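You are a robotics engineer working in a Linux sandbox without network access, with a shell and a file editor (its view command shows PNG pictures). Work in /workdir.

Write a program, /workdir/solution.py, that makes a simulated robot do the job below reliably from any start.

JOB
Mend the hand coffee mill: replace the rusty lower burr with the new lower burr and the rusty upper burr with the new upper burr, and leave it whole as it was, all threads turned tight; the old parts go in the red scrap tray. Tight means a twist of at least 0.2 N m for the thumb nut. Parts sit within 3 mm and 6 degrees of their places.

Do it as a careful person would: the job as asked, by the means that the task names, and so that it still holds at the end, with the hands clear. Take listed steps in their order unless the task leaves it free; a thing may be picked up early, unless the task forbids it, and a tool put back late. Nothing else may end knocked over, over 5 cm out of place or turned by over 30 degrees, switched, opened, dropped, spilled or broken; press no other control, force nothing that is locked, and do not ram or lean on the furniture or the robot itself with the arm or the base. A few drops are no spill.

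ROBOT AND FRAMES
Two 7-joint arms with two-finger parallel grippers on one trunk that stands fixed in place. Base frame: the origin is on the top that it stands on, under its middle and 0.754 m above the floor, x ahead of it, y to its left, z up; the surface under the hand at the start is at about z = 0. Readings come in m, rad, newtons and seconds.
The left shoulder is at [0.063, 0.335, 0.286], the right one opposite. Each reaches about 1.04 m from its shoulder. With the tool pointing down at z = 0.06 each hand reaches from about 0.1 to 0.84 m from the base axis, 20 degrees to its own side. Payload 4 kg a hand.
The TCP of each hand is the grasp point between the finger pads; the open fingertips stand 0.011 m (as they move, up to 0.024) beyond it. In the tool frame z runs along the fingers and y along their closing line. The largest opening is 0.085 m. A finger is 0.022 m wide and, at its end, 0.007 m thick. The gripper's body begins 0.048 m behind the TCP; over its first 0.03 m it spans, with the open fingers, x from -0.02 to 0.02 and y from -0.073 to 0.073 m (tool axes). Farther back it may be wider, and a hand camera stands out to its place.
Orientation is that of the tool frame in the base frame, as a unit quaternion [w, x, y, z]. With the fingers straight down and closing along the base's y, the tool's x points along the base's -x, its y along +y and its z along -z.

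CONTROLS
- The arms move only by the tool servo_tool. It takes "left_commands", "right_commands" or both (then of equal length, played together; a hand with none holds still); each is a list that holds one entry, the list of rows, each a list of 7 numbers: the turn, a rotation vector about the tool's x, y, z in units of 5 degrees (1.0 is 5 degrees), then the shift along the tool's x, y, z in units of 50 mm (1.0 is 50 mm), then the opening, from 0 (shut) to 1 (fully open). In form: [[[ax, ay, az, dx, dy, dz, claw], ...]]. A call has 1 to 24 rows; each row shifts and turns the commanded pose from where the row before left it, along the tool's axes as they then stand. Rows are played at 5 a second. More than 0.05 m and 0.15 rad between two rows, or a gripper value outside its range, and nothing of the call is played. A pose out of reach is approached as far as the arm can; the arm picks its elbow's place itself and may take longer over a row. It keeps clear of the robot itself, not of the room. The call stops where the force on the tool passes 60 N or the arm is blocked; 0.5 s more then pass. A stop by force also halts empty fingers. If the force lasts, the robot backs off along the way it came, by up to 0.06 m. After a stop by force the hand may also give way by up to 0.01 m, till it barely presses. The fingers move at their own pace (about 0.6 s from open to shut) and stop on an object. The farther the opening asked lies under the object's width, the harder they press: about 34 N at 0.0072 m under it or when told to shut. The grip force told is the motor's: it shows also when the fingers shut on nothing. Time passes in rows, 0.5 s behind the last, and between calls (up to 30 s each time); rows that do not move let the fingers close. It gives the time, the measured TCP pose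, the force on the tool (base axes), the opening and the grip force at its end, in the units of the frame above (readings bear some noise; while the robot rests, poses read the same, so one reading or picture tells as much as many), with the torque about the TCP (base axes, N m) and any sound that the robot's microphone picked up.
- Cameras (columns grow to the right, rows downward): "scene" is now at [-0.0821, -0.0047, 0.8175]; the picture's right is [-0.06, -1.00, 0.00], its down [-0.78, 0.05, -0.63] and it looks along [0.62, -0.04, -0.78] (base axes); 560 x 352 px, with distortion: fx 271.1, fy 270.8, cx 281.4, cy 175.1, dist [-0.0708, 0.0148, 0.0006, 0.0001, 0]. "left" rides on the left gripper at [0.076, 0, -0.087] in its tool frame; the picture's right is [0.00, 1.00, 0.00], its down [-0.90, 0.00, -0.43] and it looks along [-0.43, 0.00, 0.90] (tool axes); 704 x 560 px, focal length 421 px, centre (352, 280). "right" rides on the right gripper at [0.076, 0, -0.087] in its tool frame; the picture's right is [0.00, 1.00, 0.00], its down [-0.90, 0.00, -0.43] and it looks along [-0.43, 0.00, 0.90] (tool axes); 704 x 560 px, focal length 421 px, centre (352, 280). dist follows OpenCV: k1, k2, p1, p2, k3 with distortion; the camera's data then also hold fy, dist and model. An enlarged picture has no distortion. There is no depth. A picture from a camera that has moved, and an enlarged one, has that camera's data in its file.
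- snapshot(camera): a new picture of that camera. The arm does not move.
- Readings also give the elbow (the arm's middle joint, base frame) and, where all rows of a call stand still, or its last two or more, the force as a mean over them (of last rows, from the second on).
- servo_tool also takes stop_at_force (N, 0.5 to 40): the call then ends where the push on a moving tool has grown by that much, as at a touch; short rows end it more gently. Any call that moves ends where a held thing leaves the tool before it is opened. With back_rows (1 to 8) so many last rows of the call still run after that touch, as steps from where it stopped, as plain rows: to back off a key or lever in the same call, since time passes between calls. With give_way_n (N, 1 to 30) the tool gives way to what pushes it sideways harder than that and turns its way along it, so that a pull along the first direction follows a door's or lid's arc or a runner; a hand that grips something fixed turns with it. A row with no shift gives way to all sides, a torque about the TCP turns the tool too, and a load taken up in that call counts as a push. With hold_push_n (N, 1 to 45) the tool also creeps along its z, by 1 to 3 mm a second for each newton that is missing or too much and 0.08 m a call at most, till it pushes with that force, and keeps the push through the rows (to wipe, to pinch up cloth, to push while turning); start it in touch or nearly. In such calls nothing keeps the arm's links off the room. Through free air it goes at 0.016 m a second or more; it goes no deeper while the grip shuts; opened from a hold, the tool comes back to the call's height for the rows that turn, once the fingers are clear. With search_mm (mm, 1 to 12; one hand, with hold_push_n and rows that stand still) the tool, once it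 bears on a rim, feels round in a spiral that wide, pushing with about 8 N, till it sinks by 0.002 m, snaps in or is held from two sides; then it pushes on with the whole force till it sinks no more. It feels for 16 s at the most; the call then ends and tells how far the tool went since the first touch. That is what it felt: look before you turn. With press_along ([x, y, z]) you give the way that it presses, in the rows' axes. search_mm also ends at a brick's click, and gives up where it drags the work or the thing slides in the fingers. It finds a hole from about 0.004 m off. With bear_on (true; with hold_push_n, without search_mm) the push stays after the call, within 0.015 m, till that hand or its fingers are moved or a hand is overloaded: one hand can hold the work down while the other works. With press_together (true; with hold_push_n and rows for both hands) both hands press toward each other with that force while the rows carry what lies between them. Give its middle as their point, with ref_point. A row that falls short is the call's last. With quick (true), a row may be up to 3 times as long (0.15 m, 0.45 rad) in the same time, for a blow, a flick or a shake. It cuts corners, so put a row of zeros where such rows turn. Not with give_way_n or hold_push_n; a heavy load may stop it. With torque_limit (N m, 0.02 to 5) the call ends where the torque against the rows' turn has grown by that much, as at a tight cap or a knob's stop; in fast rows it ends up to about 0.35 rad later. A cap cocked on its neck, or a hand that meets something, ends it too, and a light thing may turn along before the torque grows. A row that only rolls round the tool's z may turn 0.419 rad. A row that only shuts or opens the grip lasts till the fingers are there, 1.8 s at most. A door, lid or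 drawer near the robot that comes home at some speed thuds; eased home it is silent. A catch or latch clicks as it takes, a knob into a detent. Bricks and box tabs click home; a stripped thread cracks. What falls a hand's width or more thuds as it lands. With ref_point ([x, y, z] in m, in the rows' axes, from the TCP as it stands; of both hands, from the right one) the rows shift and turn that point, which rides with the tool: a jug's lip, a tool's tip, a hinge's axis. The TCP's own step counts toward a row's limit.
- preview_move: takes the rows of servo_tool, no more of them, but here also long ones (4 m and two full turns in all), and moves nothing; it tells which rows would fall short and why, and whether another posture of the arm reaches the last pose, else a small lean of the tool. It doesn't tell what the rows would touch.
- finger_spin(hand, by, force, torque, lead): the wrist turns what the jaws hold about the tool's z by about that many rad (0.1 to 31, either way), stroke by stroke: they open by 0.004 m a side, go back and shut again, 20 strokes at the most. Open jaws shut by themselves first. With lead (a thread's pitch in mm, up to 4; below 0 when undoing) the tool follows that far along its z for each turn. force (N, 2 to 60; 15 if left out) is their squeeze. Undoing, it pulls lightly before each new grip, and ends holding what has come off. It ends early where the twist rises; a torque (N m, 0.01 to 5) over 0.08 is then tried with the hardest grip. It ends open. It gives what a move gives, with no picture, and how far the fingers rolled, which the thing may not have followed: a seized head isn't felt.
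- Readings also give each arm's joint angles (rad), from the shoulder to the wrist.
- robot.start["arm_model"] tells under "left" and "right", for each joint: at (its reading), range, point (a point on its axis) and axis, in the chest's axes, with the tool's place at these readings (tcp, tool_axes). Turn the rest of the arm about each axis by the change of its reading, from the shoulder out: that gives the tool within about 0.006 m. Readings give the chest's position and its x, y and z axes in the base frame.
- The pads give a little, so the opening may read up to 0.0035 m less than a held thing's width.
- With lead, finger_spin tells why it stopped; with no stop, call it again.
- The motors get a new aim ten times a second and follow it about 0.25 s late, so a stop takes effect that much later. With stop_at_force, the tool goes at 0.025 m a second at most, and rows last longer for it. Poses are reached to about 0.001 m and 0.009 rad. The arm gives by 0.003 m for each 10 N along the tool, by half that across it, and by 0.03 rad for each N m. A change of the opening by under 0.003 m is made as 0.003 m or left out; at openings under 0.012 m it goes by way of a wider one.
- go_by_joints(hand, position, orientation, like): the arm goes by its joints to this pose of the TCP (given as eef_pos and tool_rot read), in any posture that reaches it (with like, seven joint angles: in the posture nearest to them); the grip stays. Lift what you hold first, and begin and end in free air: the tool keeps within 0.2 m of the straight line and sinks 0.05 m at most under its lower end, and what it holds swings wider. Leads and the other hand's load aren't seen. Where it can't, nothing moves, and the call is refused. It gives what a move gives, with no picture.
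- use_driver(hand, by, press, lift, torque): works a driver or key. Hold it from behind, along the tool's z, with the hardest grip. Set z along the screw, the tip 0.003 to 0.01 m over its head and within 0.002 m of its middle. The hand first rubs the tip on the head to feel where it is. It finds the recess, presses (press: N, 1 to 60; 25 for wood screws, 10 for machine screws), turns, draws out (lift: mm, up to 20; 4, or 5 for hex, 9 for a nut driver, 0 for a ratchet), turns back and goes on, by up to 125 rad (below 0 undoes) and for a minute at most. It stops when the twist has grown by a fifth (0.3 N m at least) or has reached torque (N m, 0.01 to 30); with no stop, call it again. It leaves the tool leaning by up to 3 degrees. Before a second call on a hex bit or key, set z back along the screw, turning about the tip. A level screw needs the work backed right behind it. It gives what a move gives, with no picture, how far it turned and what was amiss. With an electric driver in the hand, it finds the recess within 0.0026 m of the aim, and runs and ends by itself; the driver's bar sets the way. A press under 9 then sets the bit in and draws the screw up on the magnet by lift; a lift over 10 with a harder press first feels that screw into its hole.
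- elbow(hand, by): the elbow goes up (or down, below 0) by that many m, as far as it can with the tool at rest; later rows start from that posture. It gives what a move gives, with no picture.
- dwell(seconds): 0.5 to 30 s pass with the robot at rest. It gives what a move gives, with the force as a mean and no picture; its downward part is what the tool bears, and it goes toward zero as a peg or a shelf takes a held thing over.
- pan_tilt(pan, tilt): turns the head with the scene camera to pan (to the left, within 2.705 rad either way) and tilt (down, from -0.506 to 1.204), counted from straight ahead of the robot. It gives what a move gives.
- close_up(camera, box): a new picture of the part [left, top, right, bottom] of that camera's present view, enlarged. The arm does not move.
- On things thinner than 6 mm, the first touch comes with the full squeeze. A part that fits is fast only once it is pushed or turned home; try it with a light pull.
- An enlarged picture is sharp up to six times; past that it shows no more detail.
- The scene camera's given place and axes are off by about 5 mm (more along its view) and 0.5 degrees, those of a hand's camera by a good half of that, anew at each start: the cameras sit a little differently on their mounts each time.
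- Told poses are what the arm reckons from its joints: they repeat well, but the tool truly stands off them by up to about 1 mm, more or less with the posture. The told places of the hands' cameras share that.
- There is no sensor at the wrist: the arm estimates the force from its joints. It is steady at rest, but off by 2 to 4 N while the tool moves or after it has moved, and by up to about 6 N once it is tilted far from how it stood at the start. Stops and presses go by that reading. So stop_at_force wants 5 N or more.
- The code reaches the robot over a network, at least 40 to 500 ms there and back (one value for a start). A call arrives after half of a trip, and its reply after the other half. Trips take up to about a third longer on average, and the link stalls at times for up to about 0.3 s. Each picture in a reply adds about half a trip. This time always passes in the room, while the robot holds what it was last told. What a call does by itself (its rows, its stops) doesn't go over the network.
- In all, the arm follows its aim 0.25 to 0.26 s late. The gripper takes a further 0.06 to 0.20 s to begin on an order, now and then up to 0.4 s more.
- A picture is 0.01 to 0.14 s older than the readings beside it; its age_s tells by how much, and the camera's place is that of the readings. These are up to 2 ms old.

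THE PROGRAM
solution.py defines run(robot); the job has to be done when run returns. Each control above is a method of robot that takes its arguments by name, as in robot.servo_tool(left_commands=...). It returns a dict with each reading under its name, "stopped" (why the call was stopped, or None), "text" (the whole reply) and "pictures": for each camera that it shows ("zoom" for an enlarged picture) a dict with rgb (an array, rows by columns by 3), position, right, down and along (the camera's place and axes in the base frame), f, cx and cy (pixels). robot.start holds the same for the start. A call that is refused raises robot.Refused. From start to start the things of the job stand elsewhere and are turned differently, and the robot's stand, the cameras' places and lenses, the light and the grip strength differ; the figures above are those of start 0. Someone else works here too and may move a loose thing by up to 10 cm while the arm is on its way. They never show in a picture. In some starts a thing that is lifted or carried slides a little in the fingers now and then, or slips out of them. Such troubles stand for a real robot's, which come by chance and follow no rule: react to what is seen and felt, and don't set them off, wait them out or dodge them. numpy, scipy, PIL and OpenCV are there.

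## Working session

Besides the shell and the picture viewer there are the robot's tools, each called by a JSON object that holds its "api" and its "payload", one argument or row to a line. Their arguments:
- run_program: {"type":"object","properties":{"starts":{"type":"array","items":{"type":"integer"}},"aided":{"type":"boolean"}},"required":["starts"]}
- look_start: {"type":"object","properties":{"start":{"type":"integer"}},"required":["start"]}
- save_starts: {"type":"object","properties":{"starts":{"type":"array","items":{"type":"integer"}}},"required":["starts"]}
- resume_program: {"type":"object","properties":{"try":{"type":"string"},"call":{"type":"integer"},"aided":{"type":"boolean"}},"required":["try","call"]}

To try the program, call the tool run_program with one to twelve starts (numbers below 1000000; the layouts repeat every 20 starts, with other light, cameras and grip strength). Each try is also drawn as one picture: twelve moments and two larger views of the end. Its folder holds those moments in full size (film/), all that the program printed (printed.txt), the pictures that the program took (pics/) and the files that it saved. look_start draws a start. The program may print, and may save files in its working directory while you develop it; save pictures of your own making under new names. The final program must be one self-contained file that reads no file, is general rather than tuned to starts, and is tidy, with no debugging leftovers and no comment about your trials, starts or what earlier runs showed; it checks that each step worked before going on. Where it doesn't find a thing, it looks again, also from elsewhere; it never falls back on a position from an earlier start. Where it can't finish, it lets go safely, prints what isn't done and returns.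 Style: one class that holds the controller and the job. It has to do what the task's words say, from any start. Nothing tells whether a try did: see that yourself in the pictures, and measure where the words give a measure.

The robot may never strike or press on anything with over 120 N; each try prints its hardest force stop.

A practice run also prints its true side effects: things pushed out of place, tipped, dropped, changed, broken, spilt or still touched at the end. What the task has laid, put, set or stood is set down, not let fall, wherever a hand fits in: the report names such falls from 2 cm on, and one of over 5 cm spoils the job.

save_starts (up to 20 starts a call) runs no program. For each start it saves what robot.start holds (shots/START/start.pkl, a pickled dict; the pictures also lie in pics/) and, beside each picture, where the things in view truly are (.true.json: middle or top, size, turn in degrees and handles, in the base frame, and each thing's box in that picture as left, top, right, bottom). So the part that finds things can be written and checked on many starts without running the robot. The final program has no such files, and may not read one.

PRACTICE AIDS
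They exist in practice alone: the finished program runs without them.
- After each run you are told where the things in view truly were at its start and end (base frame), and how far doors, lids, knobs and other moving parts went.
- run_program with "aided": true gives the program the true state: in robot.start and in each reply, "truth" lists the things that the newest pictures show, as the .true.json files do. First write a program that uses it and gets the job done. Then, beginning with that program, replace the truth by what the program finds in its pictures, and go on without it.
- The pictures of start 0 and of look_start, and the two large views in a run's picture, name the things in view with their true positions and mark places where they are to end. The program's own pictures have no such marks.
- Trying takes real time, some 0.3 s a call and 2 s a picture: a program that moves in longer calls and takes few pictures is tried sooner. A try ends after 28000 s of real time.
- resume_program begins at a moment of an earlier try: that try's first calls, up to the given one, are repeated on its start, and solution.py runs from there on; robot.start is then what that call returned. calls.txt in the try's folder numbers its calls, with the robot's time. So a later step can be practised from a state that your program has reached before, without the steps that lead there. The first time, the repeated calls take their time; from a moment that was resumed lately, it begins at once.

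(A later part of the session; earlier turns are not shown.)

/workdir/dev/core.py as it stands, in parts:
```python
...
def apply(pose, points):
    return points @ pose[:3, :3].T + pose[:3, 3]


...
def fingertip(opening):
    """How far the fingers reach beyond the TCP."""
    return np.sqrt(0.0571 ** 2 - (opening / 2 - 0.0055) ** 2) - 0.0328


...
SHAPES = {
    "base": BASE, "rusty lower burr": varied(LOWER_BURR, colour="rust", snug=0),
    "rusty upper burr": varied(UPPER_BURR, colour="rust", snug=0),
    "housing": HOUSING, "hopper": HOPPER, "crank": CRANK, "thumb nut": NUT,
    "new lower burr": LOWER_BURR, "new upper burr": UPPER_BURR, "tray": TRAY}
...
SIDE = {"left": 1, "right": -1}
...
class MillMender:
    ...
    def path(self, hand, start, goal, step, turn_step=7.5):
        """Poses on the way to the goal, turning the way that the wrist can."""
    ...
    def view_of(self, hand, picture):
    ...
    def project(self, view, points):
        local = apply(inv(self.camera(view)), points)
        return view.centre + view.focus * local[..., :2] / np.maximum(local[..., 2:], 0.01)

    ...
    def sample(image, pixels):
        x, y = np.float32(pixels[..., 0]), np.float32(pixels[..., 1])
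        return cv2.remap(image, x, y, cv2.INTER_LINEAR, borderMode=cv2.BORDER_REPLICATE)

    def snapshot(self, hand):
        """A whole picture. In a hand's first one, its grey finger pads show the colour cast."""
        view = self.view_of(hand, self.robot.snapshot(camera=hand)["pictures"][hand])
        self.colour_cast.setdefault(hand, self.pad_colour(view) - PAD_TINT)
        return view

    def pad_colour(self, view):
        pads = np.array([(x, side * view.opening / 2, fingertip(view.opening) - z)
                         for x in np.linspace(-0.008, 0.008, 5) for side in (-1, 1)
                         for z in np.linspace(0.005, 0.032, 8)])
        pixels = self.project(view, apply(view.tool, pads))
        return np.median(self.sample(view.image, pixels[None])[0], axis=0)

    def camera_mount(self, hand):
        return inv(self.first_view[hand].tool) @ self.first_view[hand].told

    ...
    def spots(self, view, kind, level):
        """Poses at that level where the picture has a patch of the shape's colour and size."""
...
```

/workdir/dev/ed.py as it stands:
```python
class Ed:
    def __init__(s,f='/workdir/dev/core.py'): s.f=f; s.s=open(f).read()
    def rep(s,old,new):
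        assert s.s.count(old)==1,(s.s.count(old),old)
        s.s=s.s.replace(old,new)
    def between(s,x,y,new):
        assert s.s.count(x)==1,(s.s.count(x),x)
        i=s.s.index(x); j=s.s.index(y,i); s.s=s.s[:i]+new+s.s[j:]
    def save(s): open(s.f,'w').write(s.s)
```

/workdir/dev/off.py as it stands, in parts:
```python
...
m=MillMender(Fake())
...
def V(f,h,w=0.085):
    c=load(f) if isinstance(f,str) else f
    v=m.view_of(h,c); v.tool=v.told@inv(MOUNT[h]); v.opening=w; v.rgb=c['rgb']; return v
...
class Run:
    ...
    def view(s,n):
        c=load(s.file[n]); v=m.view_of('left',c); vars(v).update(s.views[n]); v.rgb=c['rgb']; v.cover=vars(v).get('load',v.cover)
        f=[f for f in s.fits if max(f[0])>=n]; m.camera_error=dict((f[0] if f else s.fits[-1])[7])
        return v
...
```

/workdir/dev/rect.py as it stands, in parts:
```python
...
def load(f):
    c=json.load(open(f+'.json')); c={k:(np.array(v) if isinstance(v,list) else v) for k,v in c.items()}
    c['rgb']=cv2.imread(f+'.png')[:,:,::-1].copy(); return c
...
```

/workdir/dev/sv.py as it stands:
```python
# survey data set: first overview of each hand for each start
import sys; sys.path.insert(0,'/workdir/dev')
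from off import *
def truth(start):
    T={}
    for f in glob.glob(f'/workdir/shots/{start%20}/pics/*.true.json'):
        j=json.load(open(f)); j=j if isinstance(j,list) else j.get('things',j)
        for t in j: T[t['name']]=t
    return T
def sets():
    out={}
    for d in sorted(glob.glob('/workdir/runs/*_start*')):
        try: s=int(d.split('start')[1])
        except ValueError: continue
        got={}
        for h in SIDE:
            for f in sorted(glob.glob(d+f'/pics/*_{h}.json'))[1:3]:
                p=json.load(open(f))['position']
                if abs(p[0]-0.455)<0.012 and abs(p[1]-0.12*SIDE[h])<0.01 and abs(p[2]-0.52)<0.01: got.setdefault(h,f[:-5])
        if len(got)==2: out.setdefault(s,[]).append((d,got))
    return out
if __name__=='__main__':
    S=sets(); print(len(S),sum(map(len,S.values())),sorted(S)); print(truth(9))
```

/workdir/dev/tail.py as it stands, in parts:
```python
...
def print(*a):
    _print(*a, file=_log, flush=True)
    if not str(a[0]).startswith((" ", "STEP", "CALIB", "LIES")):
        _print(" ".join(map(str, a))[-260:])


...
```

```bash
cd /workdir && python3 - <<'X'
import sys; sys.path.insert(0,'dev')
from ed import Ed
e=Ed()
e.between('''    def pad_colour(''','''    def camera_mount(''','''    def pad_colour(self, view):
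        pads = np.array([(x, side * (view.opening / 2 + 0.005), fingertip(view.opening) - z)
                         for x in np.linspace(-0.004, 0.004, 5) for side in (-1, 1)
                         for z in np.linspace(0.012, 0.036, 12)])
        pixels = self.project(view, apply(view.tool, pads))
        return np.median(self.sample(view.image, pixels[None])[0], axis=0)

''')
e.save()
X
cd dev && python3 - <<'X'
from sv import *
out=pickle.load(open('/tmp/col2.pkl','rb'))
for h,thing in (('left','housing'),('right','crank')):
  H=np.array(out[(thing,h)]); A=[]
  for d in sorted(glob.glob('/workdir/runs/02[57]_*'))+sorted(glob.glob('/workdir/runs/032_*')):
    r=Run(os.path.basename(d)); s=int(d.split('start')[1])
    C=[m.pad_colour(r.view(n)) for n in [k for k in sorted(r.views) if k and 'zoom' not in r.file[k] and r.views[k]['hand']==h][:2]]
    A.append([*np.median(H[H[:,5]==s][:,:2],0),*-np.diff(C[0]),*-np.diff(C[1])])
  A=np.array(A); print(h,'mean',A.mean(0),'sd',A.std(0).round(3),'first-second max',abs(A[:,2:4]-A[:,4:]).max(0),'thing-first sd',(A[:,:2]-A[:,2:4]).std(0).round(3).tolist(),'range',np.ptp(A[:,:2]-A[:,2:4],axis=0))
X
python3 t11.py | tail -n +3
```

```text
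left mean [-0.01 -0.02  0.02  0.03  0.02  0.02] sd [0.03 0.03 0.04 0.04 0.04 0.04] first-second max [0.09 0.09] thing-first sd [0.033, 0.03] range [0.12 0.12]
right mean [-0.01 -0.02  0.03  0.05  0.01  0.02] sd [0.03 0.03 0.04 0.04 0.04 0.04] first-second max [0.08 0.1 ] thing-first sd [0.036, 0.041] range [0.11 0.14]
('tray', 'left') 79
     r-g raw [0.78 0.83 0.96 1.03 1.11] wb [0.77 0.86 0.98 1.05 1.09] slope 0.43
     g-b raw [-0.01  0.02  0.07  0.12  0.15] wb [0.01 0.06 0.1  0.14 0.17] slope 0.57
     light [-1.02 -0.98 -0.74 -0.62 -0.05]
('new lower burr', 'right') 88
     r-g raw [-0.11 -0.05 -0.    0.04  0.12] wb [-0.07 -0.05  0.    0.07  0.14] slope 0.33
     g-b raw [-0.07 -0.04  0.01  0.06  0.17] wb [-0.07 -0.05  0.02  0.1   0.19] slope 0.22
     light [-0.02  0.04  0.19  0.37  0.43]
('new upper burr', 'right') 59
     r-g raw [-0.12 -0.05 -0.    0.04  0.09] wb [-0.07 -0.06  0.    0.06  0.08] slope 0.35
     g-b raw [-0.07 -0.05  0.    0.06  0.09] wb [-0.07 -0.05  0.02  0.09  0.11] slope 0.23
     light [0.04 0.17 0.23 0.31 0.39]
('thumb nut', 'right') 80
     r-g raw [0.18 0.23 0.27 0.32 0.34] wb [0.18 0.23 0.28 0.33 0.37] slope 0.42
     g-b raw [0.68 0.72 0.77 0.82 0.84] wb [0.62 0.73 0.79 0.85 0.88] slope 0.23
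     light [-0.1  -0.03 -0.    0.15  0.29]
('crank', 'right') 78
     r-g raw [-0.11 -0.05 -0.01  0.02  0.06] wb [-0.06 -0.05 -0.01  0.05  0.06] slope 0.49
     g-b raw [-0.09 -0.07 -0.02  0.01  0.02] wb [-0.07 -0.06 -0.02  0.05  0.07] slope 0.28
     light [-0.65 -0.6  -0.49 -0.44 -0.42]
('hopper', 'left') 73
     r-g raw [0.13 0.17 0.2  0.23 0.28] wb [0.13 0.16 0.22 0.25 0.28] slope 0.41
     g-b raw [0.57 0.58 0.63 0.66 0.69] wb [0.56 0.61 0.66 0.71 0.73] slope 0.34
     light [-0.06  0.11  0.16  0.22  0.27]
('housing', 'left') 60
     r-g raw [-0.07 -0.04 -0.    0.03  0.09] wb [-0.06 -0.04  0.02  0.04  0.06] slope 0.45
     g-b raw [-0.08 -0.07 -0.02  0.01  0.04] wb [-0.05 -0.03  0.02  0.05  0.06] slope 0.49
     light [-0.64 -0.62 -0.6  -0.58 -0.57]
('rusty upper burr', 'left') 24
     r-g raw [0.3  0.33 0.36 0.38 0.45] wb [0.3  0.32 0.39 0.41 0.43] slope 0.4
     g-b raw [0.29 0.31 0.36 0.39 0.41] wb [0.34 0.34 0.4  0.42 0.44] slope 0.56
     light [-0.05 -0.04 -0.03 -0.01  0.02]
('rusty lower burr', 'left') 24
     r-g raw [0.31 0.33 0.36 0.39 0.46] wb [0.31 0.33 0.39 0.42 0.44] slope 0.41
     g-b raw [0.3  0.32 0.37 0.4  0.42] wb [0.35 0.36 0.4  0.42 0.45] slope 0.62
     light [0.   0.01 0.02 0.03 0.05]
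('base', 'right') 48
     r-g raw [-0.11 -0.05 -0.02  0.    0.04] wb [-0.07 -0.06 -0.    0.03  0.05] slope 0.32
     g-b raw [-0.07 -0.06 -0.03  0.01  0.01] wb [-0.08 -0.06 -0.01  0.03  0.06] slope 0.24
     light [-0.95 -0.76 -0.71 -0.64 -0.59]
('base', 'left') 38
     r-g raw [-0.06 -0.02  0.01  0.05  0.1 ] wb [-0.04 -0.02  0.03  0.05  0.08] slope 0.53
     g-b raw [-0.06 -0.04  0.    0.03  0.06] wb [-0.03 -0.02  0.04  0.08  0.09] slope 0.43
     light [-0.41 -0.38 -0.35 -0.19 -0.17]
('tray', 'right') 13
     r-g raw [0.3  0.47 0.6  0.77 0.79] wb [0.23 0.53 0.64 0.84 0.85] slope -1.18
     g-b raw [-0.05 -0.02  0.08  0.15  0.17] wb [-0.    0.02  0.11  0.18  0.2 ] slope 0.69
     light [-1.45 -1.44 -0.81 -0.42 -0.32]
```

```bash
cd /workdir && python3 - <<'X'
import sys; sys.path.insert(0,'dev')
from ed import Ed
e=Ed()
e.between('''        """A whole picture. In a hand's''','''    def camera_mount(''','''        return self.view_of(hand, self.robot.snapshot(camera=hand)["pictures"][hand])

    def note_cast(self, view):
        """Learn a camera's colour cast from the grey fingers in its picture."""
        pads = np.array([(x, side * (view.opening / 2 + 0.005), fingertip(view.opening) - z)
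                         for x in np.linspace(-0.004, 0.004, 5) for side in (-1, 1)
                         for z in np.linspace(0.012, 0.036, 12)])
        colours = self.sample(view.image, self.project(view, apply(view.tool, pads))[None])[0]
        self.colour_cast[view.hand] = np.median(colours, axis=0) - FINGER_TINT

''')
e.rep('PAD_TINT = np.float32([0.04, 0.0, -0.06])','FINGER_TINT = np.float32([0.02, 0.0, -0.03])')
e.rep('self.colour_cast = {}','self.colour_cast = dict.fromkeys(SIDE, 0.0)')
e.rep('''            yield self.snapshot(hand)
''','''            view = self.snapshot(hand)
            if not self.held:
                self.note_cast(view)
            yield view
''')
e.save()
X
cat > dev/t12.py <<'X'
from sv import *
S=sets(); wb=int(sys.argv[1]); bad={}; n=0
for s,L in S.items():
    d,got=L[-1]; T=truth(s); ax=np.array(T['bean hopper']['centre'][:2]); n+=1
    for h in SIDE:
        v=V(got[h],h); m.colour_cast[h]=0.0
        if wb: m.note_cast(v)
        todo=[('hopper',ax,0.164)]+([('tray',ax+(0.04,0.255),0.012)] if h=='left' else [(k,np.array(T[k]['centre'][:2]),0.012) for k in ('new lower burr','new upper burr')])
        for name,xy,level in todo:
            e=[norm(p[:2,3]-xy) for p in m.spots(v,SHAPES[name],level)[:4]]
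            if min(e,default=1)>0.02: bad.setdefault((name,h),[]).append(s)
print(wb,n,bad)
X
cd dev; export OMP_NUM_THREADS=1 OPENBLAS_NUM_THREADS=1; python3 t12.py 0 & python3 t12.py 1; wait
```

```text
0 54 {('hopper', 'left'): [1031]}
1 54 {('new lower burr', 'right'): [2, 1022]}
```

```bash
cd /workdir && wc -l dev/core.py && sed -n 1,520p dev/core.py
```

```text
1471 dev/core.py
"""Mend a hand coffee mill: take it apart, swap both burrs and build it up again.

All parts sit on one upright shaft. Burrs and housing are held with the hand
tilted, so that the shaft passes in front of the palm. Things are found by
fitting their edges to the pictures of the hand cameras.

Poses are 4 x 4 matrices in the base frame; lengths are in m, angles in degrees.
A thing's origin is the middle of its foot (for the crank: of its hub).
"""
from types import SimpleNamespace

import cv2
import numpy as np
from numpy.linalg import inv, norm
from scipy.ndimage import gaussian_filter1d
from scipy.spatial import ConvexHull, Delaunay, cKDTree
from scipy.spatial.transform import Rotation

MM = 0.001
UP = np.array([0.0, 0.0, 1.0])
FULL_OPENING = 0.085


def shift(x=0.0, y=0.0, z=0.0):
    pose = np.eye(4)
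    pose[:3, 3] = x, y, z
    return pose


def turn(x=0.0, y=0.0, z=0.0):
    pose = np.eye(4)
    pose[:3, :3] = Rotation.from_rotvec([x, y, z], degrees=True).as_matrix()
    return pose


def turn_of(pose):
    return Rotation.from_matrix(pose[:3, :3]).as_rotvec(degrees=True)


def yaw_of(pose):
    return np.degrees(np.arctan2(-pose[0, 1], pose[1, 1]))


def lean_of(pose):
    return np.degrees(np.arccos(np.clip(pose[2, 2], -1, 1)))


def wrap(angle):
    return (angle + 180) % 360 - 180


def apply(pose, points):
    return points @ pose[:3, :3].T + pose[:3, 3]


def nudge(pose, by, angles=(0, 0, 0)):
    """Shift a pose and turn it about its own origin, both in base axes."""
    return shift(*(pose[:3, 3] + by)) @ turn(*angles) @ shift(*-pose[:3, 3]) @ pose


def attitude(heading, tilt):
    """Tool with its camera toward the heading, the fingers tilted that way."""
    return turn(z=heading) @ turn(y=-tilt) @ turn(x=180)


def ring(radius, z, count=48, wall=0, x=0):
    """Points, tangents and facing of a round edge, given in mm.

    A top edge faces up; one at the foot of a wall faces out (1) or in (-1).
    """
    angles = np.linspace(0, 2 * np.pi, count, endpoint=False)
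    out = np.column_stack([np.cos(angles), np.sin(angles), np.zeros(count)])
    facing = wall * out if wall else np.tile(UP, (count, 1))
    return np.stack([(radius * out + [x, 0, z]) * MM, np.cross(UP, out), facing], 1)


def line(start, end, count=20, wall=0):
    """The same for a straight edge; the outside lies to its right."""
    along = np.subtract(end, start) / norm(np.subtract(end, start))
    facing = wall * np.cross(along, UP) if wall else UP
    return np.array([[p * MM, along, facing] for p in np.linspace(start, end, count)])


def oblong(x, y, z, count=20, wall=0):
    """The same for an oblong with these half sides, less its corners."""
    u, v = x - 9, y - 9
    return np.vstack([line((s * u, s * y, z), (-s * u, s * y, z), count, wall) for s in (-1, 1)]
                     + [line((s * x, -s * v, z), (s * x, s * v, z), count, wall) for s in (-1, 1)])


def lathe(*profile, x=0):
    """Corners of a round, convex piece with these radii at these heights, in mm."""
    return np.vstack([ring(radius, z, 32, x=x)[:, 0] for radius, z in profile])


def creases(hull):
    """Points along the edges of a convex piece, with the tangent and both faces' normals."""
    for face, neighbours in enumerate(hull.neighbors):
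        for other in neighbours[neighbours > face]:
            a, b = hull.points[np.intersect1d(hull.simplices[face], hull.simplices[other])]
            for point in np.linspace(a, b, 3 + int(norm(b - a) / 0.003))[1:-1]:
                yield point, (b - a) / norm(b - a), *hull.equations[[face, other], :3]


def fingertip(opening):
    """How far the fingers reach beyond the TCP."""
    return np.sqrt(0.0571 ** 2 - (opening / 2 - 0.0055) ** 2) - 0.0328


def shape(edges, face=None, bulk=(), sag=0, tilt=0, tcp=(0, 0, 0), **more):
    """An upright thing's edges, points of its own colour and points the hand must avoid."""
    sagging = turn(y=-sag)[:3, :3].T
    return SimpleNamespace(
        edges=np.vstack(edges) @ sagging, face=np.vstack(face or edges)[:, 0] @ sagging,
        bulk=np.vstack([*edges, *bulk])[:, 0] @ sagging, sag=sag,
        grip=shift(*np.multiply(tcp, MM)) @ attitude(0, tilt), lean=0, lying=np.eye(4), hulls=(),
        **{"yaws": (0,), "snug": 0, "midway": 90, **more})


def varied(record, **changes):
    return SimpleNamespace(**{**vars(record), **changes})


def fallen(part, lean=0, pinch=(0, 0, 0), width=0, depth=0, tilt=-40, side=0):
    """The shape of a part that lies with its top leaning toward x, and how it is then gripped."""
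    lying = turn(y=lean) @ turn(z=side)
    corners = apply(lying, np.vstack(part.pieces))
    low, high = corners.min(0), corners.max(0)
    lying = shift(*-(low + high)[:2] / 2, -low[2]) @ lying
    hulls = [ConvexHull(apply(lying, piece)) for piece in part.pieces]
    edges = [np.array(list(creases(hull))) for hull in hulls]
    face = 0.8 * edges[0][:, 0] + 0.2 * edges[0][:, 0].mean(0)
    return varied(
        part, lean=lean, lying=lying, hulls=hulls, edges=np.vstack(edges), foot=0.01,
        face=face[::len(face) // 24], bulk=np.vstack([hull.points for hull in hulls]),
        yaws=range(0, 360, 15) if lean % 180 or len(part.yaws) > 1 else (0,),
        grip=(shift(*apply(lying, np.multiply(pinch, MM))) @ attitude(0, tilt)
              @ shift(z=depth * MM - fingertip(width * MM))),
        width=width * MM, opening=min(width * MM + 0.014, FULL_OPENING))


# seat: height of a part's foot over the mill's foot; foot: radius it stands on;
# sag: how it tips when loose; tilt, tcp, width, opening: how it is gripped;
# aside: how far from the mill it waits; back: how far it is held back to see past it;
# snug: how much its measured place tells about the shaft's;
# pieces: its convex solids, the first of its colour; rests: other ways it can lie.
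LOWER_BURR = shape(
    [ring(27.9, 12.3, 72), ring(28, 0, wall=1), ring(5.5, 12, 32), ring(5.5, 0, 16, -1)],
    [ring(23, 12, 16), ring(13, 12, 8)], colour="steel", seat=0.104, foot=0.027, snug=0.4,
    tilt=50, tcp=(-6.5, 0, 23), width=0.055, opening=0.074, aside=0.17, back=0.14,
    pieces=[lathe((28, 0), (28, 12.3)), lathe((5.5, 0), (5.5, 12.3))],
    rests=[(90, (0, 0, 17.5), 55, 11), (180, (0, 0, -5), 55, 11)])
UPPER_BURR = shape(
    [ring(28, 12, 72), ring(28, 1, wall=1), ring(13, 22, 24), ring(5.5, 22, 32)],
    [ring(23, 12, 16), ring(10, 22, 8)], colour="steel", seat=0.117, foot=0.027, snug=0.4,
    tilt=50, tcp=(-6.5, 0, 23), width=0.055, opening=0.074, aside=0.17, back=0.14,
    pieces=[lathe((28, 0), (28, 12)), lathe((13, 12), (13, 22)), lathe((5.5, 0), (5.5, 22))],
    rests=[(90, (0, 0, 17.5), 55, 11), (180, (0, 0, 0), 55, 11)])
HOUSING = shape(
    [ring(27, 70), ring(20.7, 70), ring(39, 44), ring(39, 0, wall=1)],
    [ring(34, 48, 16), ring(24, 70, 8)], colour="iron", seat=0.092, foot=0.039,
    tilt=50, tcp=(-6.5, 0, 76.5), width=0.054, opening=0.076, aside=0.28, back=0.14,
    pieces=[lathe((39, 0), (39, 44), (27, 53.5)), lathe((27, 50), (27, 70)),
            lathe((20.7, 50), (20.7, 70)), lathe((35, 0), (35, 9))],
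    rests=[(90, (0, 0, 33), 78, 7), (180, (0, 0, 22), 78, 8)])
HOPPER = shape(
    [ring(44.9, 54, 72), ring(41.9, 54, 72), ring(44.9, 38, 24, 1)],
    [ring(42, 54, 16), ring(30, 54, 8)], colour="brass", seat=0.152, foot=0.02,
    tcp=(0, -42.8, 65), width=0.0045, opening=0.016, aside=0.15, back=0.04,
    pieces=[lathe((18, 10), (45, 36), (45, 54)), lathe((18, 0), (18, 11)),
            lathe((42, 50), (42, 54))],
    rests=[(54, (0, -42.8, 51), 4.5, 5, -25), (180, (0, 0, -1), 36, 5)])
CRANK_ARM = shape(
    [line((-15, side, 11.5), (-66, side, 11.5), 40) for side in (-7, 7)],
    bulk=[ring(13, 44, 12, x=-83)])
CRANK = shape(
    [ring(9, 14, 32), ring(4.35, 14, 32), ring(9, 0, 16, 1), CRANK_ARM.edges],
    [ring(6.5, 14, 8), line((-14, 0, 12), (-60, 0, 12), 10)], [ring(13, 44, 12, x=-83)],
    colour="iron", seat=0.212, foot=0.009, snug=0.8, sag=2, yaws=range(0, 360, 8),
    tcp=(-21, 0, 26.5), width=0.014, opening=0.036, aside=0.28, back=0,
    pieces=[np.array([(x, side * y, z) for x in (-6, -87.5) for side in (-1, 1)
                      for y, z in ((6, 4), (7, 5), (7, 11), (6, 12))]) * MM,
            lathe((9, 0), (9, 14)), lathe((7, 18), (13, 24.5), (13, 41), (9.5, 44), x=-82.5)],
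    rests=[*((80, (-83, 0, 32), 26, 6.5, -25, side) for side in (-90, 90)),
           (160, (-45, 0, 8), 14, 6, 0)], midway=135)
NUT = shape(
    [ring(14.2, 16, 64), ring(14.2, 5, 64, 1)], [ring(11, 17, 12), ring(5, 18, 6)],
    colour="brass", seat=0.226, foot=0.0075, snug=0.8,
    tcp=(0, 0, 27.5), width=0.028, opening=0.042, aside=0.11, back=0,
    pieces=[lathe((8, 3), (14.2, 5), (14.2, 15), (11, 18)), lathe((8, 0), (8, 4)),
            lathe((5.4, 0), (5.4, 4))],
    rests=[(90, (0, 0, 14), 28, 7), (180, (0, 0, 5), 28, 6.5)])
TRAY = shape(
    [oblong(75, 45, 25, wall=-1), oblong(75, 45, 1.5, wall=1), oblong(72, 42, 25, 10, 1)],
    [oblong(69, 39, 26, 6)], [line((-73, -43 * s, 25), (73, 43 * s, 25), 2) for s in (-1, 1)],
    colour="red", foot=0.045, yaws=range(0, 180, 6))
CASE = shape([oblong(64, 64, 85, 30)])
BASE = shape(
    [ring(49.8, 92, 64), ring(34.2, 97.5, 48)], [ring(44, 92, 24)],
    [CASE.edges, oblong(75, 75, 10, 30), ring(5, 238, 8),
     *(line((-r, -s * r, z), (r, s * r, z)) for r, z in ((64, 85), (75, 10)) for s in (-1, 1))],
    colour="iron", seat=0.0, snug=0.2)
BASE_COVER = MM * np.array([(x * half, y * half, z) for half, z in ((79, 0), (79, 10), (67, 88))
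                            for x in (-1, 1) for y in (-1, 1)])
BOARD = shape([oblong(120, 340, 0, 60)])

SHAPES = {
    "base": BASE, "rusty lower burr": varied(LOWER_BURR, colour="rust", snug=0),
    "rusty upper burr": varied(UPPER_BURR, colour="rust", snug=0),
    "housing": HOUSING, "hopper": HOPPER, "crank": CRANK, "thumb nut": NUT,
    "new lower burr": LOWER_BURR, "new upper burr": UPPER_BURR, "tray": TRAY}
MILL = list(SHAPES)[:7]

STEPS = [
    ("right", "thumb nut", "bench"), ("right", "crank", "bench"),
    ("left", "hopper", "bench"), ("left", "housing", "bench"),
    ("left", "rusty upper burr", "tray"), ("left", "rusty lower burr", "tray"),
    ("right", "new lower burr", "mill"), ("right", "new upper burr", "mill"),
    ("left", "housing", "mill"), ("left", "hopper", "mill"),
    ("right", "crank", "mill"), ("right", "thumb nut", "mill")]

SIDE = {"left": 1, "right": -1}
OTHER = {"left": "right", "right": "left"}
HEADING = {"left": -90, "right": 70}
SHOULDER = np.array([0.063, 0.335, 0.286])
UPPER_ARM, FOREARM, WRIST_TO_TCP = 0.42, 0.314, 0.306
FINGER_TINT = np.float32([0.02, 0.0, -0.03])
BOARD_TOP = 0.012
BOARD_HALF = np.array([0.12, 0.34])
TRAY_FLOOR = 0.004
SHAFT_SHOULDER = 0.224
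SHAFT_TOP = 0.25
ON_SHAFT = 0.02
THREAD_PITCH = 0.00125
THREAD_LENGTH = 0.005
CRANK_MIDDLE = np.array([-0.044, 0.0, 0.0])
CRANK_BAR = np.array([(x, 0, 0.008) for x in (-0.025, -0.04, -0.055)])
CRANK_KNOB = np.array([-0.0825, 0.0, 0.033])
CRANK_WIDTHS = (0.008, 0.014, 0.026)
CRANK_DRAG = 0.7
STROKE = (-110, 190)
TWISTS = (0.3, 0.4)
MAKESHIFT_TILTS = (-50, -25, 25, 50, 75)
MAKESHIFT_COST = 0.012
MISHAP_COST = 0.007
AMPLE_ROOM = 0.015
PLACE_TOLERANCE = 0.003
ATTEMPTS = 14


class MillMender:
    def __init__(self, robot):
        self.robot = robot
        self.reading = robot.start
        self.held = None
        self.busy = "right"
        self.attempt = 0
        self.mishap = False
        self.mishap_tools = []
        self.upset = False
        self.aim = {hand: self.tool(hand) for hand in SIDE}
        self.opening = dict.fromkeys(SIDE, FULL_OPENING)
        self.first_view = {hand: self.view_of(hand, robot.start["pictures"][hand]) for hand in SIDE}
        self.camera_error = {hand: np.eye(4) for hand in SIDE}
        self.colour_cast = dict.fromkeys(SIDE, 0.0)
        self.shape = dict(SHAPES)
        self.place = {name: "mill" if name in MILL else "bench" for name in SHAPES}
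        self.pose = {name: shift(z=BOARD_TOP + SHAPES[name].seat) for name in MILL}
        self.home = {}
        self.board = None
        self.crank_yaw = None
        self.nut_gap = 0.0
        self.height_doubt = 0.005
        self.last_view = None

    # ---------------------------------------------------------------- moving

    def tool(self, hand):
        w, x, y, z = self.reading[hand + "_tool_rot"]
        pose = shift(*self.reading[hand + "_eef_pos"])
        pose[:3, :3] = Rotation.from_quat([x, y, z, w]).as_matrix()
        return pose

    def width(self, hand):
        return self.reading[hand + "_gripper_width"]

    @staticmethod
    def from_shoulder(hand, point):
        return point - SHOULDER * (1, SIDE[hand], 1)

    def bearing(self, hand, tool):
        x, y, _ = self.from_shoulder(hand, tool[:3, 3])
        return np.degrees(np.arctan2(y, x))

    def heading(self, hand, tool):
        """The tool's heading, counted within the range of the wrist."""
        middle = self.bearing(hand, tool)
        return middle + wrap(yaw_of(tool) + 180 - middle)

    def path(self, hand, start, goal, step, turn_step=7.5):
        """Poses on the way to the goal, turning the way that the wrist can."""
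        swivel = self.heading(hand, goal) - self.heading(hand, start)
        swing = turn_of(inv(turn(z=swivel) @ start) @ goal)
        way = goal[:3, 3] - start[:3, 3]
        count = 1 + int(max(norm(way) / step, np.hypot(swivel, norm(swing)) / turn_step))
        return [nudge(start, k * way, (0, 0, k * swivel)) @ turn(*k * swing)
                for k in np.arange(1, count + 1) / count]

    def play(self, hand, poses, **options):
        """Lead the tool through the poses; tell whether it got to the last one."""
        claw = min(1.0, self.opening[hand] / FULL_OPENING)
        steps = [inv(a) @ b for a, b in zip([self.aim[hand], *poses], poses)]
        rows = np.round([[*turn_of(s) / 5, *s[:3, 3] / 0.05, claw] for s in steps], 6)
        for first in range(0, len(rows), 24):
            commands = {hand + "_commands": [rows[first:first + 24].tolist()]}
            self.reading = self.robot.servo_tool(**commands, **options)
            through = not self.reading["stopped"] and "out of reach" not in self.reading["text"]
            if not through:
                break
        miss = inv(poses[-1]) @ self.tool(hand)
        there = through and norm(miss[:3, 3]) < 0.003 and norm(turn_of(miss)) < 2
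        self.aim[hand] = poses[-1] if there else self.tool(hand)
        self.follow_held(hand)
        return through

    def follow_held(self, hand):
        """Keep track of the part in the fingers and notice when it is gone."""
        self.busy = hand
        if not self.held or self.held.hand != hand:
            return
        name = self.held.name
        self.pose[name] = self.tool(hand) @ self.held.pose
        if ("left the tool" in (self.reading["stopped"] or "")
                or self.width(hand) < 0.2 * self.shape[name].width):
            self.note_release()
            raise RuntimeError(f"the {name} slipped out of the fingers")

    def move(self, hand, goal, wary=False):
        """Move in a straight line through free air; if wary, slowly and only up to a touch."""
        step, options = 0.03 if self.held else 0.045, {}
        if wary:
            step, options = 0.01, {"stop_at_force": 12}
        if not self.play(hand, self.path(hand, self.aim[hand], goal, step), **options):
            raise RuntimeError(f"the {hand} hand did not get where it should")

    def swing(self, hand, goal):
        """Move by the joints in short stretches with the elbow up; where that fails, by rows."""
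        side = SIDE[hand]
        upright = max(goal[2, 2], self.aim[hand][2, 2]) < -0.99
        way = self.path(hand, self.aim[hand], goal, 0.45, 360 if upright else 45)
        for pose in [*(self.within_reach(hand, [between]) for between in way[:-1]), goal]:
            bearing = np.radians(self.bearing(hand, pose))
            wrist = np.radians(self.heading(hand, pose)) - bearing
            try:
                self.reading = self.robot.go_by_joints(
                    hand=hand, position=pose[:3, 3].tolist(),
                    orientation=np.roll(Rotation.from_matrix(pose[:3, :3]).as_quat(), 1).tolist(),
                    like=[-side * bearing, 0.4, 0, 1.5, 0, 1.2, -side * wrist])
                self.aim[hand] = self.tool(hand) if self.reading["stopped"] else pose
                self.follow_held(hand)
            except self.robot.Refused:
                self.play(hand, self.path(hand, self.aim[hand], pose, 0.03))
            if self.reading["stopped"]:
                raise RuntimeError(f"the {hand} hand did not get where it should")

    def within_reach(self, hand, poses):
        """The first of the poses that the arm reaches with ease, drawn nearer if none is."""
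        drawn = [shift(*-back * self.from_shoulder(hand, pose[:3, 3])[:2]) @ pose
                 for back in (0, 0.15, 0.3) for pose in poses]
        return min(drawn, key=lambda pose: max(self.strain(hand, pose), 0.005))

    def raised(self, hand, tool):
        """The tool lifted clear of the bench, and set more upright where the arm needs that."""
        high = shift(z=max(0, self.safe_height() - tool[2, 3])) @ tool
        upright = shift(*high[:3, 3]) @ attitude(self.heading(hand, tool), 0)
        return min([high, *self.path(hand, high, upright, 1)], key=lambda p: self.strain(hand, p))

    def travel(self, hand, goal):
        """Go up, across over everything on the bench, and down to the goal."""
        start = self.aim[hand]
        turning = norm(turn_of(inv(start) @ goal)) > 18
        if turning or norm((goal - start)[:2, 3]) > 0.03:
            if start[2, 3] < self.safe_height() - 0.003:
                self.move(hand, self.raised(hand, start))
            across = self.move if self.held and not turning else self.swing
            across(hand, self.raised(hand, goal))
        if not np.allclose(self.aim[hand], goal, atol=1e-4):
            wary = goal[2, 3] < SHAFT_TOP and (self.upset or self.cramped(hand, goal))
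            self.move(hand, goal, wary)

    def safe_height(self):
        hanging = 0.035
        if self.held:
            hanging = max(hanging, (self.aim[self.held.hand] - self.pose[self.held.name])[2, 3])
        return SHAFT_TOP + 0.025 + hanging

    def feel(self, hand, by, ledges=(), force=7):
        """Move straight up or down until something resists; tell whether nothing did.

        The hand slows down at the ledges, the distances where a touch is likely.
        """
        start, gone, poses = self.aim[hand], 0.0, []
        while not poses or gone < abs(by):
            slow = any(abs(gone - abs(ledge)) < 0.008 for ledge in ledges)
            gone = min(abs(by), gone + (0.0015 if slow else 0.005))
            poses.append(shift(z=np.sign(by) * gone) @ start)
        free = self.play(hand, poses, stop_at_force=force)
        if "on the row's line" in self.reading["text"]:
            self.aim[hand] = shift(z=(self.tool(hand) - start)[2, 3]) @ start
        return free

    def roll(self, hand, angle, pitch=0.0, **options):
        """Turn the tool about its own axis, following a thread of that pitch."""
        angles = np.linspace(0, angle, 2 + int(abs(angle) / 23))[1:]
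        poses = [self.aim[hand] @ turn(z=a) @ shift(z=pitch * a / 360) for a in angles]
        return self.play(hand, poses, **options)

    def fingers(self, hand, opening):
        self.opening[hand] = opening
        self.play(hand, [self.aim[hand]])

    def stand_by(self, hand):
        """Take a hand out of the other one's way."""
        goal = shift(0.45, 0.37 * SIDE[hand], 0.36) @ attitude(-60 * SIDE[hand], 25)
        if norm((goal - self.aim[hand])[:3, 3]) > 0.02:
            self.travel(hand, goal)

    @staticmethod
    def hand_boxes(opening):
        """Low and high corners of boxes round the fingers, their gap, palm, camera and wrist."""
        half, tip = opening / 2, fingertip(opening)
        finger = np.array([
            [(-0.011, half, tip - 0.038), (0.011, half + 0.007, tip)],
            [(-0.008, half, tip - 0.042), (0.008, half + 0.014, tip - 0.006)],
            [(-0.018, half - 0.001, tip - 0.075), (0.018, half + 0.034, tip - 0.041)]])
        boxes = np.sort([
            *finger, *finger * [1, -1, 1],
            [(-0.011, -half, tip - 0.038), (0.011, half, tip)],
            [(-0.02, -0.07, -0.09), (0.02, 0.07, -0.048)],
            [(-0.056, -0.04, -0.15), (0.04, 0.04, -0.083)],
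            [(0.06, -0.025, -0.125), (0.098, 0.025, -0.095)],
            [(-0.05, -0.05, -0.36), (0.05, 0.05, -0.15)]], axis=1)
        return boxes[:, 0], boxes[:, 1]

    # ---------------------------------------------------------------- seeing

    def view_of(self, hand, picture):
        told = shift(*picture["position"])
        axes = np.column_stack([picture[key] for key in ("right", "down", "along")])
        told[:3, :3] = Rotation.from_matrix(axes).as_matrix()
        image = np.log(cv2.GaussianBlur(np.float32(picture["rgb"]), (0, 0), 0.7) + 10)
        return SimpleNamespace(
            hand=hand, image=image, told=told, tool=self.tool(hand), opening=self.width(hand),
            focus=picture["f"], centre=np.array([picture["cx"], picture["cy"]]) - 0.5,
            cover=self.bulk(self.held.name) if self.held else None)

    def camera(self, view):
        return view.told @ self.camera_error[view.hand]

    def project(self, view, points):
        local = apply(inv(self.camera(view)), points)
        return view.centre + view.focus * local[..., :2] / np.maximum(local[..., 2:], 0.01)

    @staticmethod
    def sample(image, pixels):
        x, y = np.float32(pixels[..., 0]), np.float32(pixels[..., 1])
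        return cv2.remap(image, x, y, cv2.INTER_LINEAR, borderMode=cv2.BORDER_REPLICATE)

    def snapshot(self, hand):
        return self.view_of(hand, self.robot.snapshot(camera=hand)["pictures"][hand])

    def note_cast(self, view):
        """Learn a camera's colour cast from the grey fingers in its picture."""
        pads = np.array([(x, side * (view.opening / 2 + 0.005), fingertip(view.opening) - z)
                         for x in np.linspace(-0.004, 0.004, 5) for side in (-1, 1)
                         for z in np.linspace(0.012, 0.036, 12)])
        colours = self.sample(view.image, self.project(view, apply(view.tool, pads))[None])[0]
        self.colour_cast[view.hand] = np.median(colours, axis=0) - FINGER_TINT

    def camera_mount(self, hand):
        return inv(self.first_view[hand].tool) @ self.first_view[hand].told

    def viewpoint(self, hand, target, heading, tilt, distance):
        """The tool pose from which the camera looks at the target."""
        tool = attitude(heading, tilt)
        return shift(*target - apply(tool @ self.camera_mount(hand), distance * UP)) @ tool

    def look_at(self, hand, target, heading, tilt, distance):
        """Aim the camera at the target, with another heading where the arm needs that."""
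        poses = [self.viewpoint(hand, target, share * heading, tilt, distance)
                 for share in (1, 0.5, 0, 1.4)]
        self.travel(hand, self.within_reach(hand, poses))

    def close_up(self, hand, points, margin=0.014):
        """An enlarged picture that takes in the points."""
        now = varied(self.first_view[hand], told=self.tool(hand) @ self.camera_mount(hand))
        size = np.array(now.image.shape[1::-1])
        pixels = np.clip(self.project(now, points), 0, size)
        low, high = pixels.min(0), pixels.max(0)
        border = margin * now.focus / norm(points.mean(0) - now.told[:3, 3])
        half = size / 2 * np.clip(((high - low + 2 * border) / size).max(), 0.2, 0.9)
        middle = np.clip((low + high) / 2, half, size - half)
        box = [int(round(v)) for v in (*middle - half, *middle + half)]
        picture = self.robot.close_up(camera=hand, box=box)["pictures"]["zoom"]
        self.last_view = self.view_of(hand, picture)
        return self.last_view

    def in_sight(self, view, points):
        """Which points lie in the picture and are not hidden by the fingers or its cover."""
        pixels = self.project(view, points)
        inside = ((pixels > 4) & (pixels < np.array(view.image.shape[1::-1]) - 5)).all(1)
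        if view.cover is not None:
            inside &= Delaunay(self.project(view, view.cover)).find_simplex(pixels) < 0
        eye = (inv(view.tool) @ self.camera(view))[:3, 3]
        rays = apply(inv(view.tool), points)[:, None] - eye + 1e-9
        low, high = (corners[:6] - eye for corners in self.hand_boxes(view.opening))
        a, b = (low - 0.001) / rays, (high + 0.001) / rays
        enter, leave = np.minimum(a, b).max(2), np.maximum(a, b).min(2)
        return inside & ~((enter < leave) & (enter < 1) & (leave > 0)).any(1)
```

```bash
cd /workdir && cat dev/t12.py dev/off.py dev/sv.py dev/mk.sh; ls
```

```text
from sv import *
S=sets(); wb=int(sys.argv[1]); bad={}; n=0
for s,L in S.items():
    d,got=L[-1]; T=truth(s); ax=np.array(T['bean hopper']['centre'][:2]); n+=1
    for h in SIDE:
        v=V(got[h],h); m.colour_cast[h]=0.0
        if wb: m.note_cast(v)
        todo=[('hopper',ax,0.164)]+([('tray',ax+(0.04,0.255),0.012)] if h=='left' else [(k,np.array(T[k]['centre'][:2]),0.012) for k in ('new lower burr','new upper burr')])
        for name,xy,level in todo:
            e=[norm(p[:2,3]-xy) for p in m.spots(v,SHAPES[name],level)[:4]]
            if min(e,default=1)>0.02: bad.setdefault((name,h),[]).append(s)
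print(wb,n,bad)
import sys,json,pickle,time
sys.path.insert(0,'/workdir/dev')
from core import *
import core
from rect import load
np.set_printoptions(precision=2,suppress=True,linewidth=200)
class Fake:
    start=pickle.load(open('/workdir/shots/0/start.pkl','rb'))
    class Refused(Exception): pass
m=MillMender(Fake())
MOUNT={}
for h in SIDE:
    v=m.view_of(h,Fake.start['pictures'][h]); MOUNT[h]=inv(v.tool)@v.told
def V(f,h,w=0.085):
    c=load(f) if isinstance(f,str) else f
    v=m.view_of(h,c); v.tool=v.told@inv(MOUNT[h]); v.opening=w; v.rgb=c['rgb']; return v
def draw(v,items,txt=''):
    im=(255*(v.rgb/255)**0.7).astype(np.uint8)[:,:,::-1].copy()
    for kind,pose in items:
        P=apply(pose,kind.edges[:,0]); F=kind.edges[:,2]@pose[:3,:3].T
        ok=m.in_sight(v,P)&(((m.camera(v)[:3,3]-P)*F).sum(1)>0.005)
        for p in m.project(v,P[ok]): cv2.circle(im,(int(p[0]*8),int(p[1]*8)),14,(0,255,0),-1,cv2.LINE_AA,3)
    cv2.putText(im,txt,(5,25),0,0.8,(0,0,255),2)
    return im
def sheet(ims,n,sc,out='/tmp/a.png'):
    ims=[cv2.resize(i,(int(704*sc),int(560*sc)),interpolation=cv2.INTER_AREA) for i in ims]
    ims+=[ims[0]*0]*(-len(ims)%n)
    cv2.imwrite(out,np.vstack([np.hstack(ims[i:i+n]) for i in range(0,len(ims),n)]))
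import glob,os
class Run:
    def __init__(s,d):
        s.d='/workdir/runs/'+d; s.views,s.fits,s.states=pickle.load(open(s.d+'/log.pkl','rb'))
        fs=sorted((f[:-4] for f in glob.glob(s.d+'/pics/*.png') if not os.path.basename(f).startswith('000')),key=lambda f:int(os.path.basename(f).split('_')[0]))
        s.file=dict(zip(sorted(k for k in s.views if k),fs))
    def view(s,n):
        c=load(s.file[n]); v=m.view_of('left',c); vars(v).update(s.views[n]); v.rgb=c['rgb']; v.cover=vars(v).get('load',v.cover)
        f=[f for f in s.fits if max(f[0])>=n]; m.camera_error=dict((f[0] if f else s.fits[-1])[7])
        return v
    def show(s,ns,n=5,sc=0.55):
        ims=[]
        for k in ns:
            v=s.view(k); F=[f for f in s.fits if f[0]==[k]]
            if F:
                f=max(F,key=lambda f:f[6])
                if f[8]: v.cover=None
                ims.append(draw(v,[(SHAPES.get(f[1],CRANK),f[5])],f'{k} {f[1]} {f[6]:.2f}'))
            else: ims.append(draw(v,[],str(k)))
        sheet(ims,n,sc); return ims
# survey data set: first overview of each hand for each start
import sys; sys.path.insert(0,'/workdir/dev')
from off import *
def truth(start):
    T={}
    for f in glob.glob(f'/workdir/shots/{start%20}/pics/*.true.json'):
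        j=json.load(open(f)); j=j if isinstance(j,list) else j.get('things',j)
        for t in j: T[t['name']]=t
    return T
def sets():
    out={}
    for d in sorted(glob.glob('/workdir/runs/*_start*')):
        try: s=int(d.split('start')[1])
        except ValueError: continue
        got={}
        for h in SIDE:
            for f in sorted(glob.glob(d+f'/pics/*_{h}.json'))[1:3]:
                p=json.load(open(f))['position']
                if abs(p[0]-0.455)<0.012 and abs(p[1]-0.12*SIDE[h])<0.01 and abs(p[2]-0.52)<0.01: got.setdefault(h,f[:-5])
        if len(got)==2: out.setdefault(s,[]).append((d,got))
    return out
if __name__=='__main__':
    S=sets(); print(len(S),sum(map(len,S.values())),sorted(S)); print(truth(9))
#!/bin/bash
# mk.sh 'statement'
cd /workdir; python3 - "$1" <<'X'
import sys
open('solution.py','w').write(open('dev/core.py').read()+open('dev/tail.py').read().replace('MODE',sys.argv[1]))
X
python3 -m py_compile solution.py; python3 -m pyflakes dev/core.py 2>/dev/null
__pycache__
dev
pics
runs
shots
solution.py
start0
```

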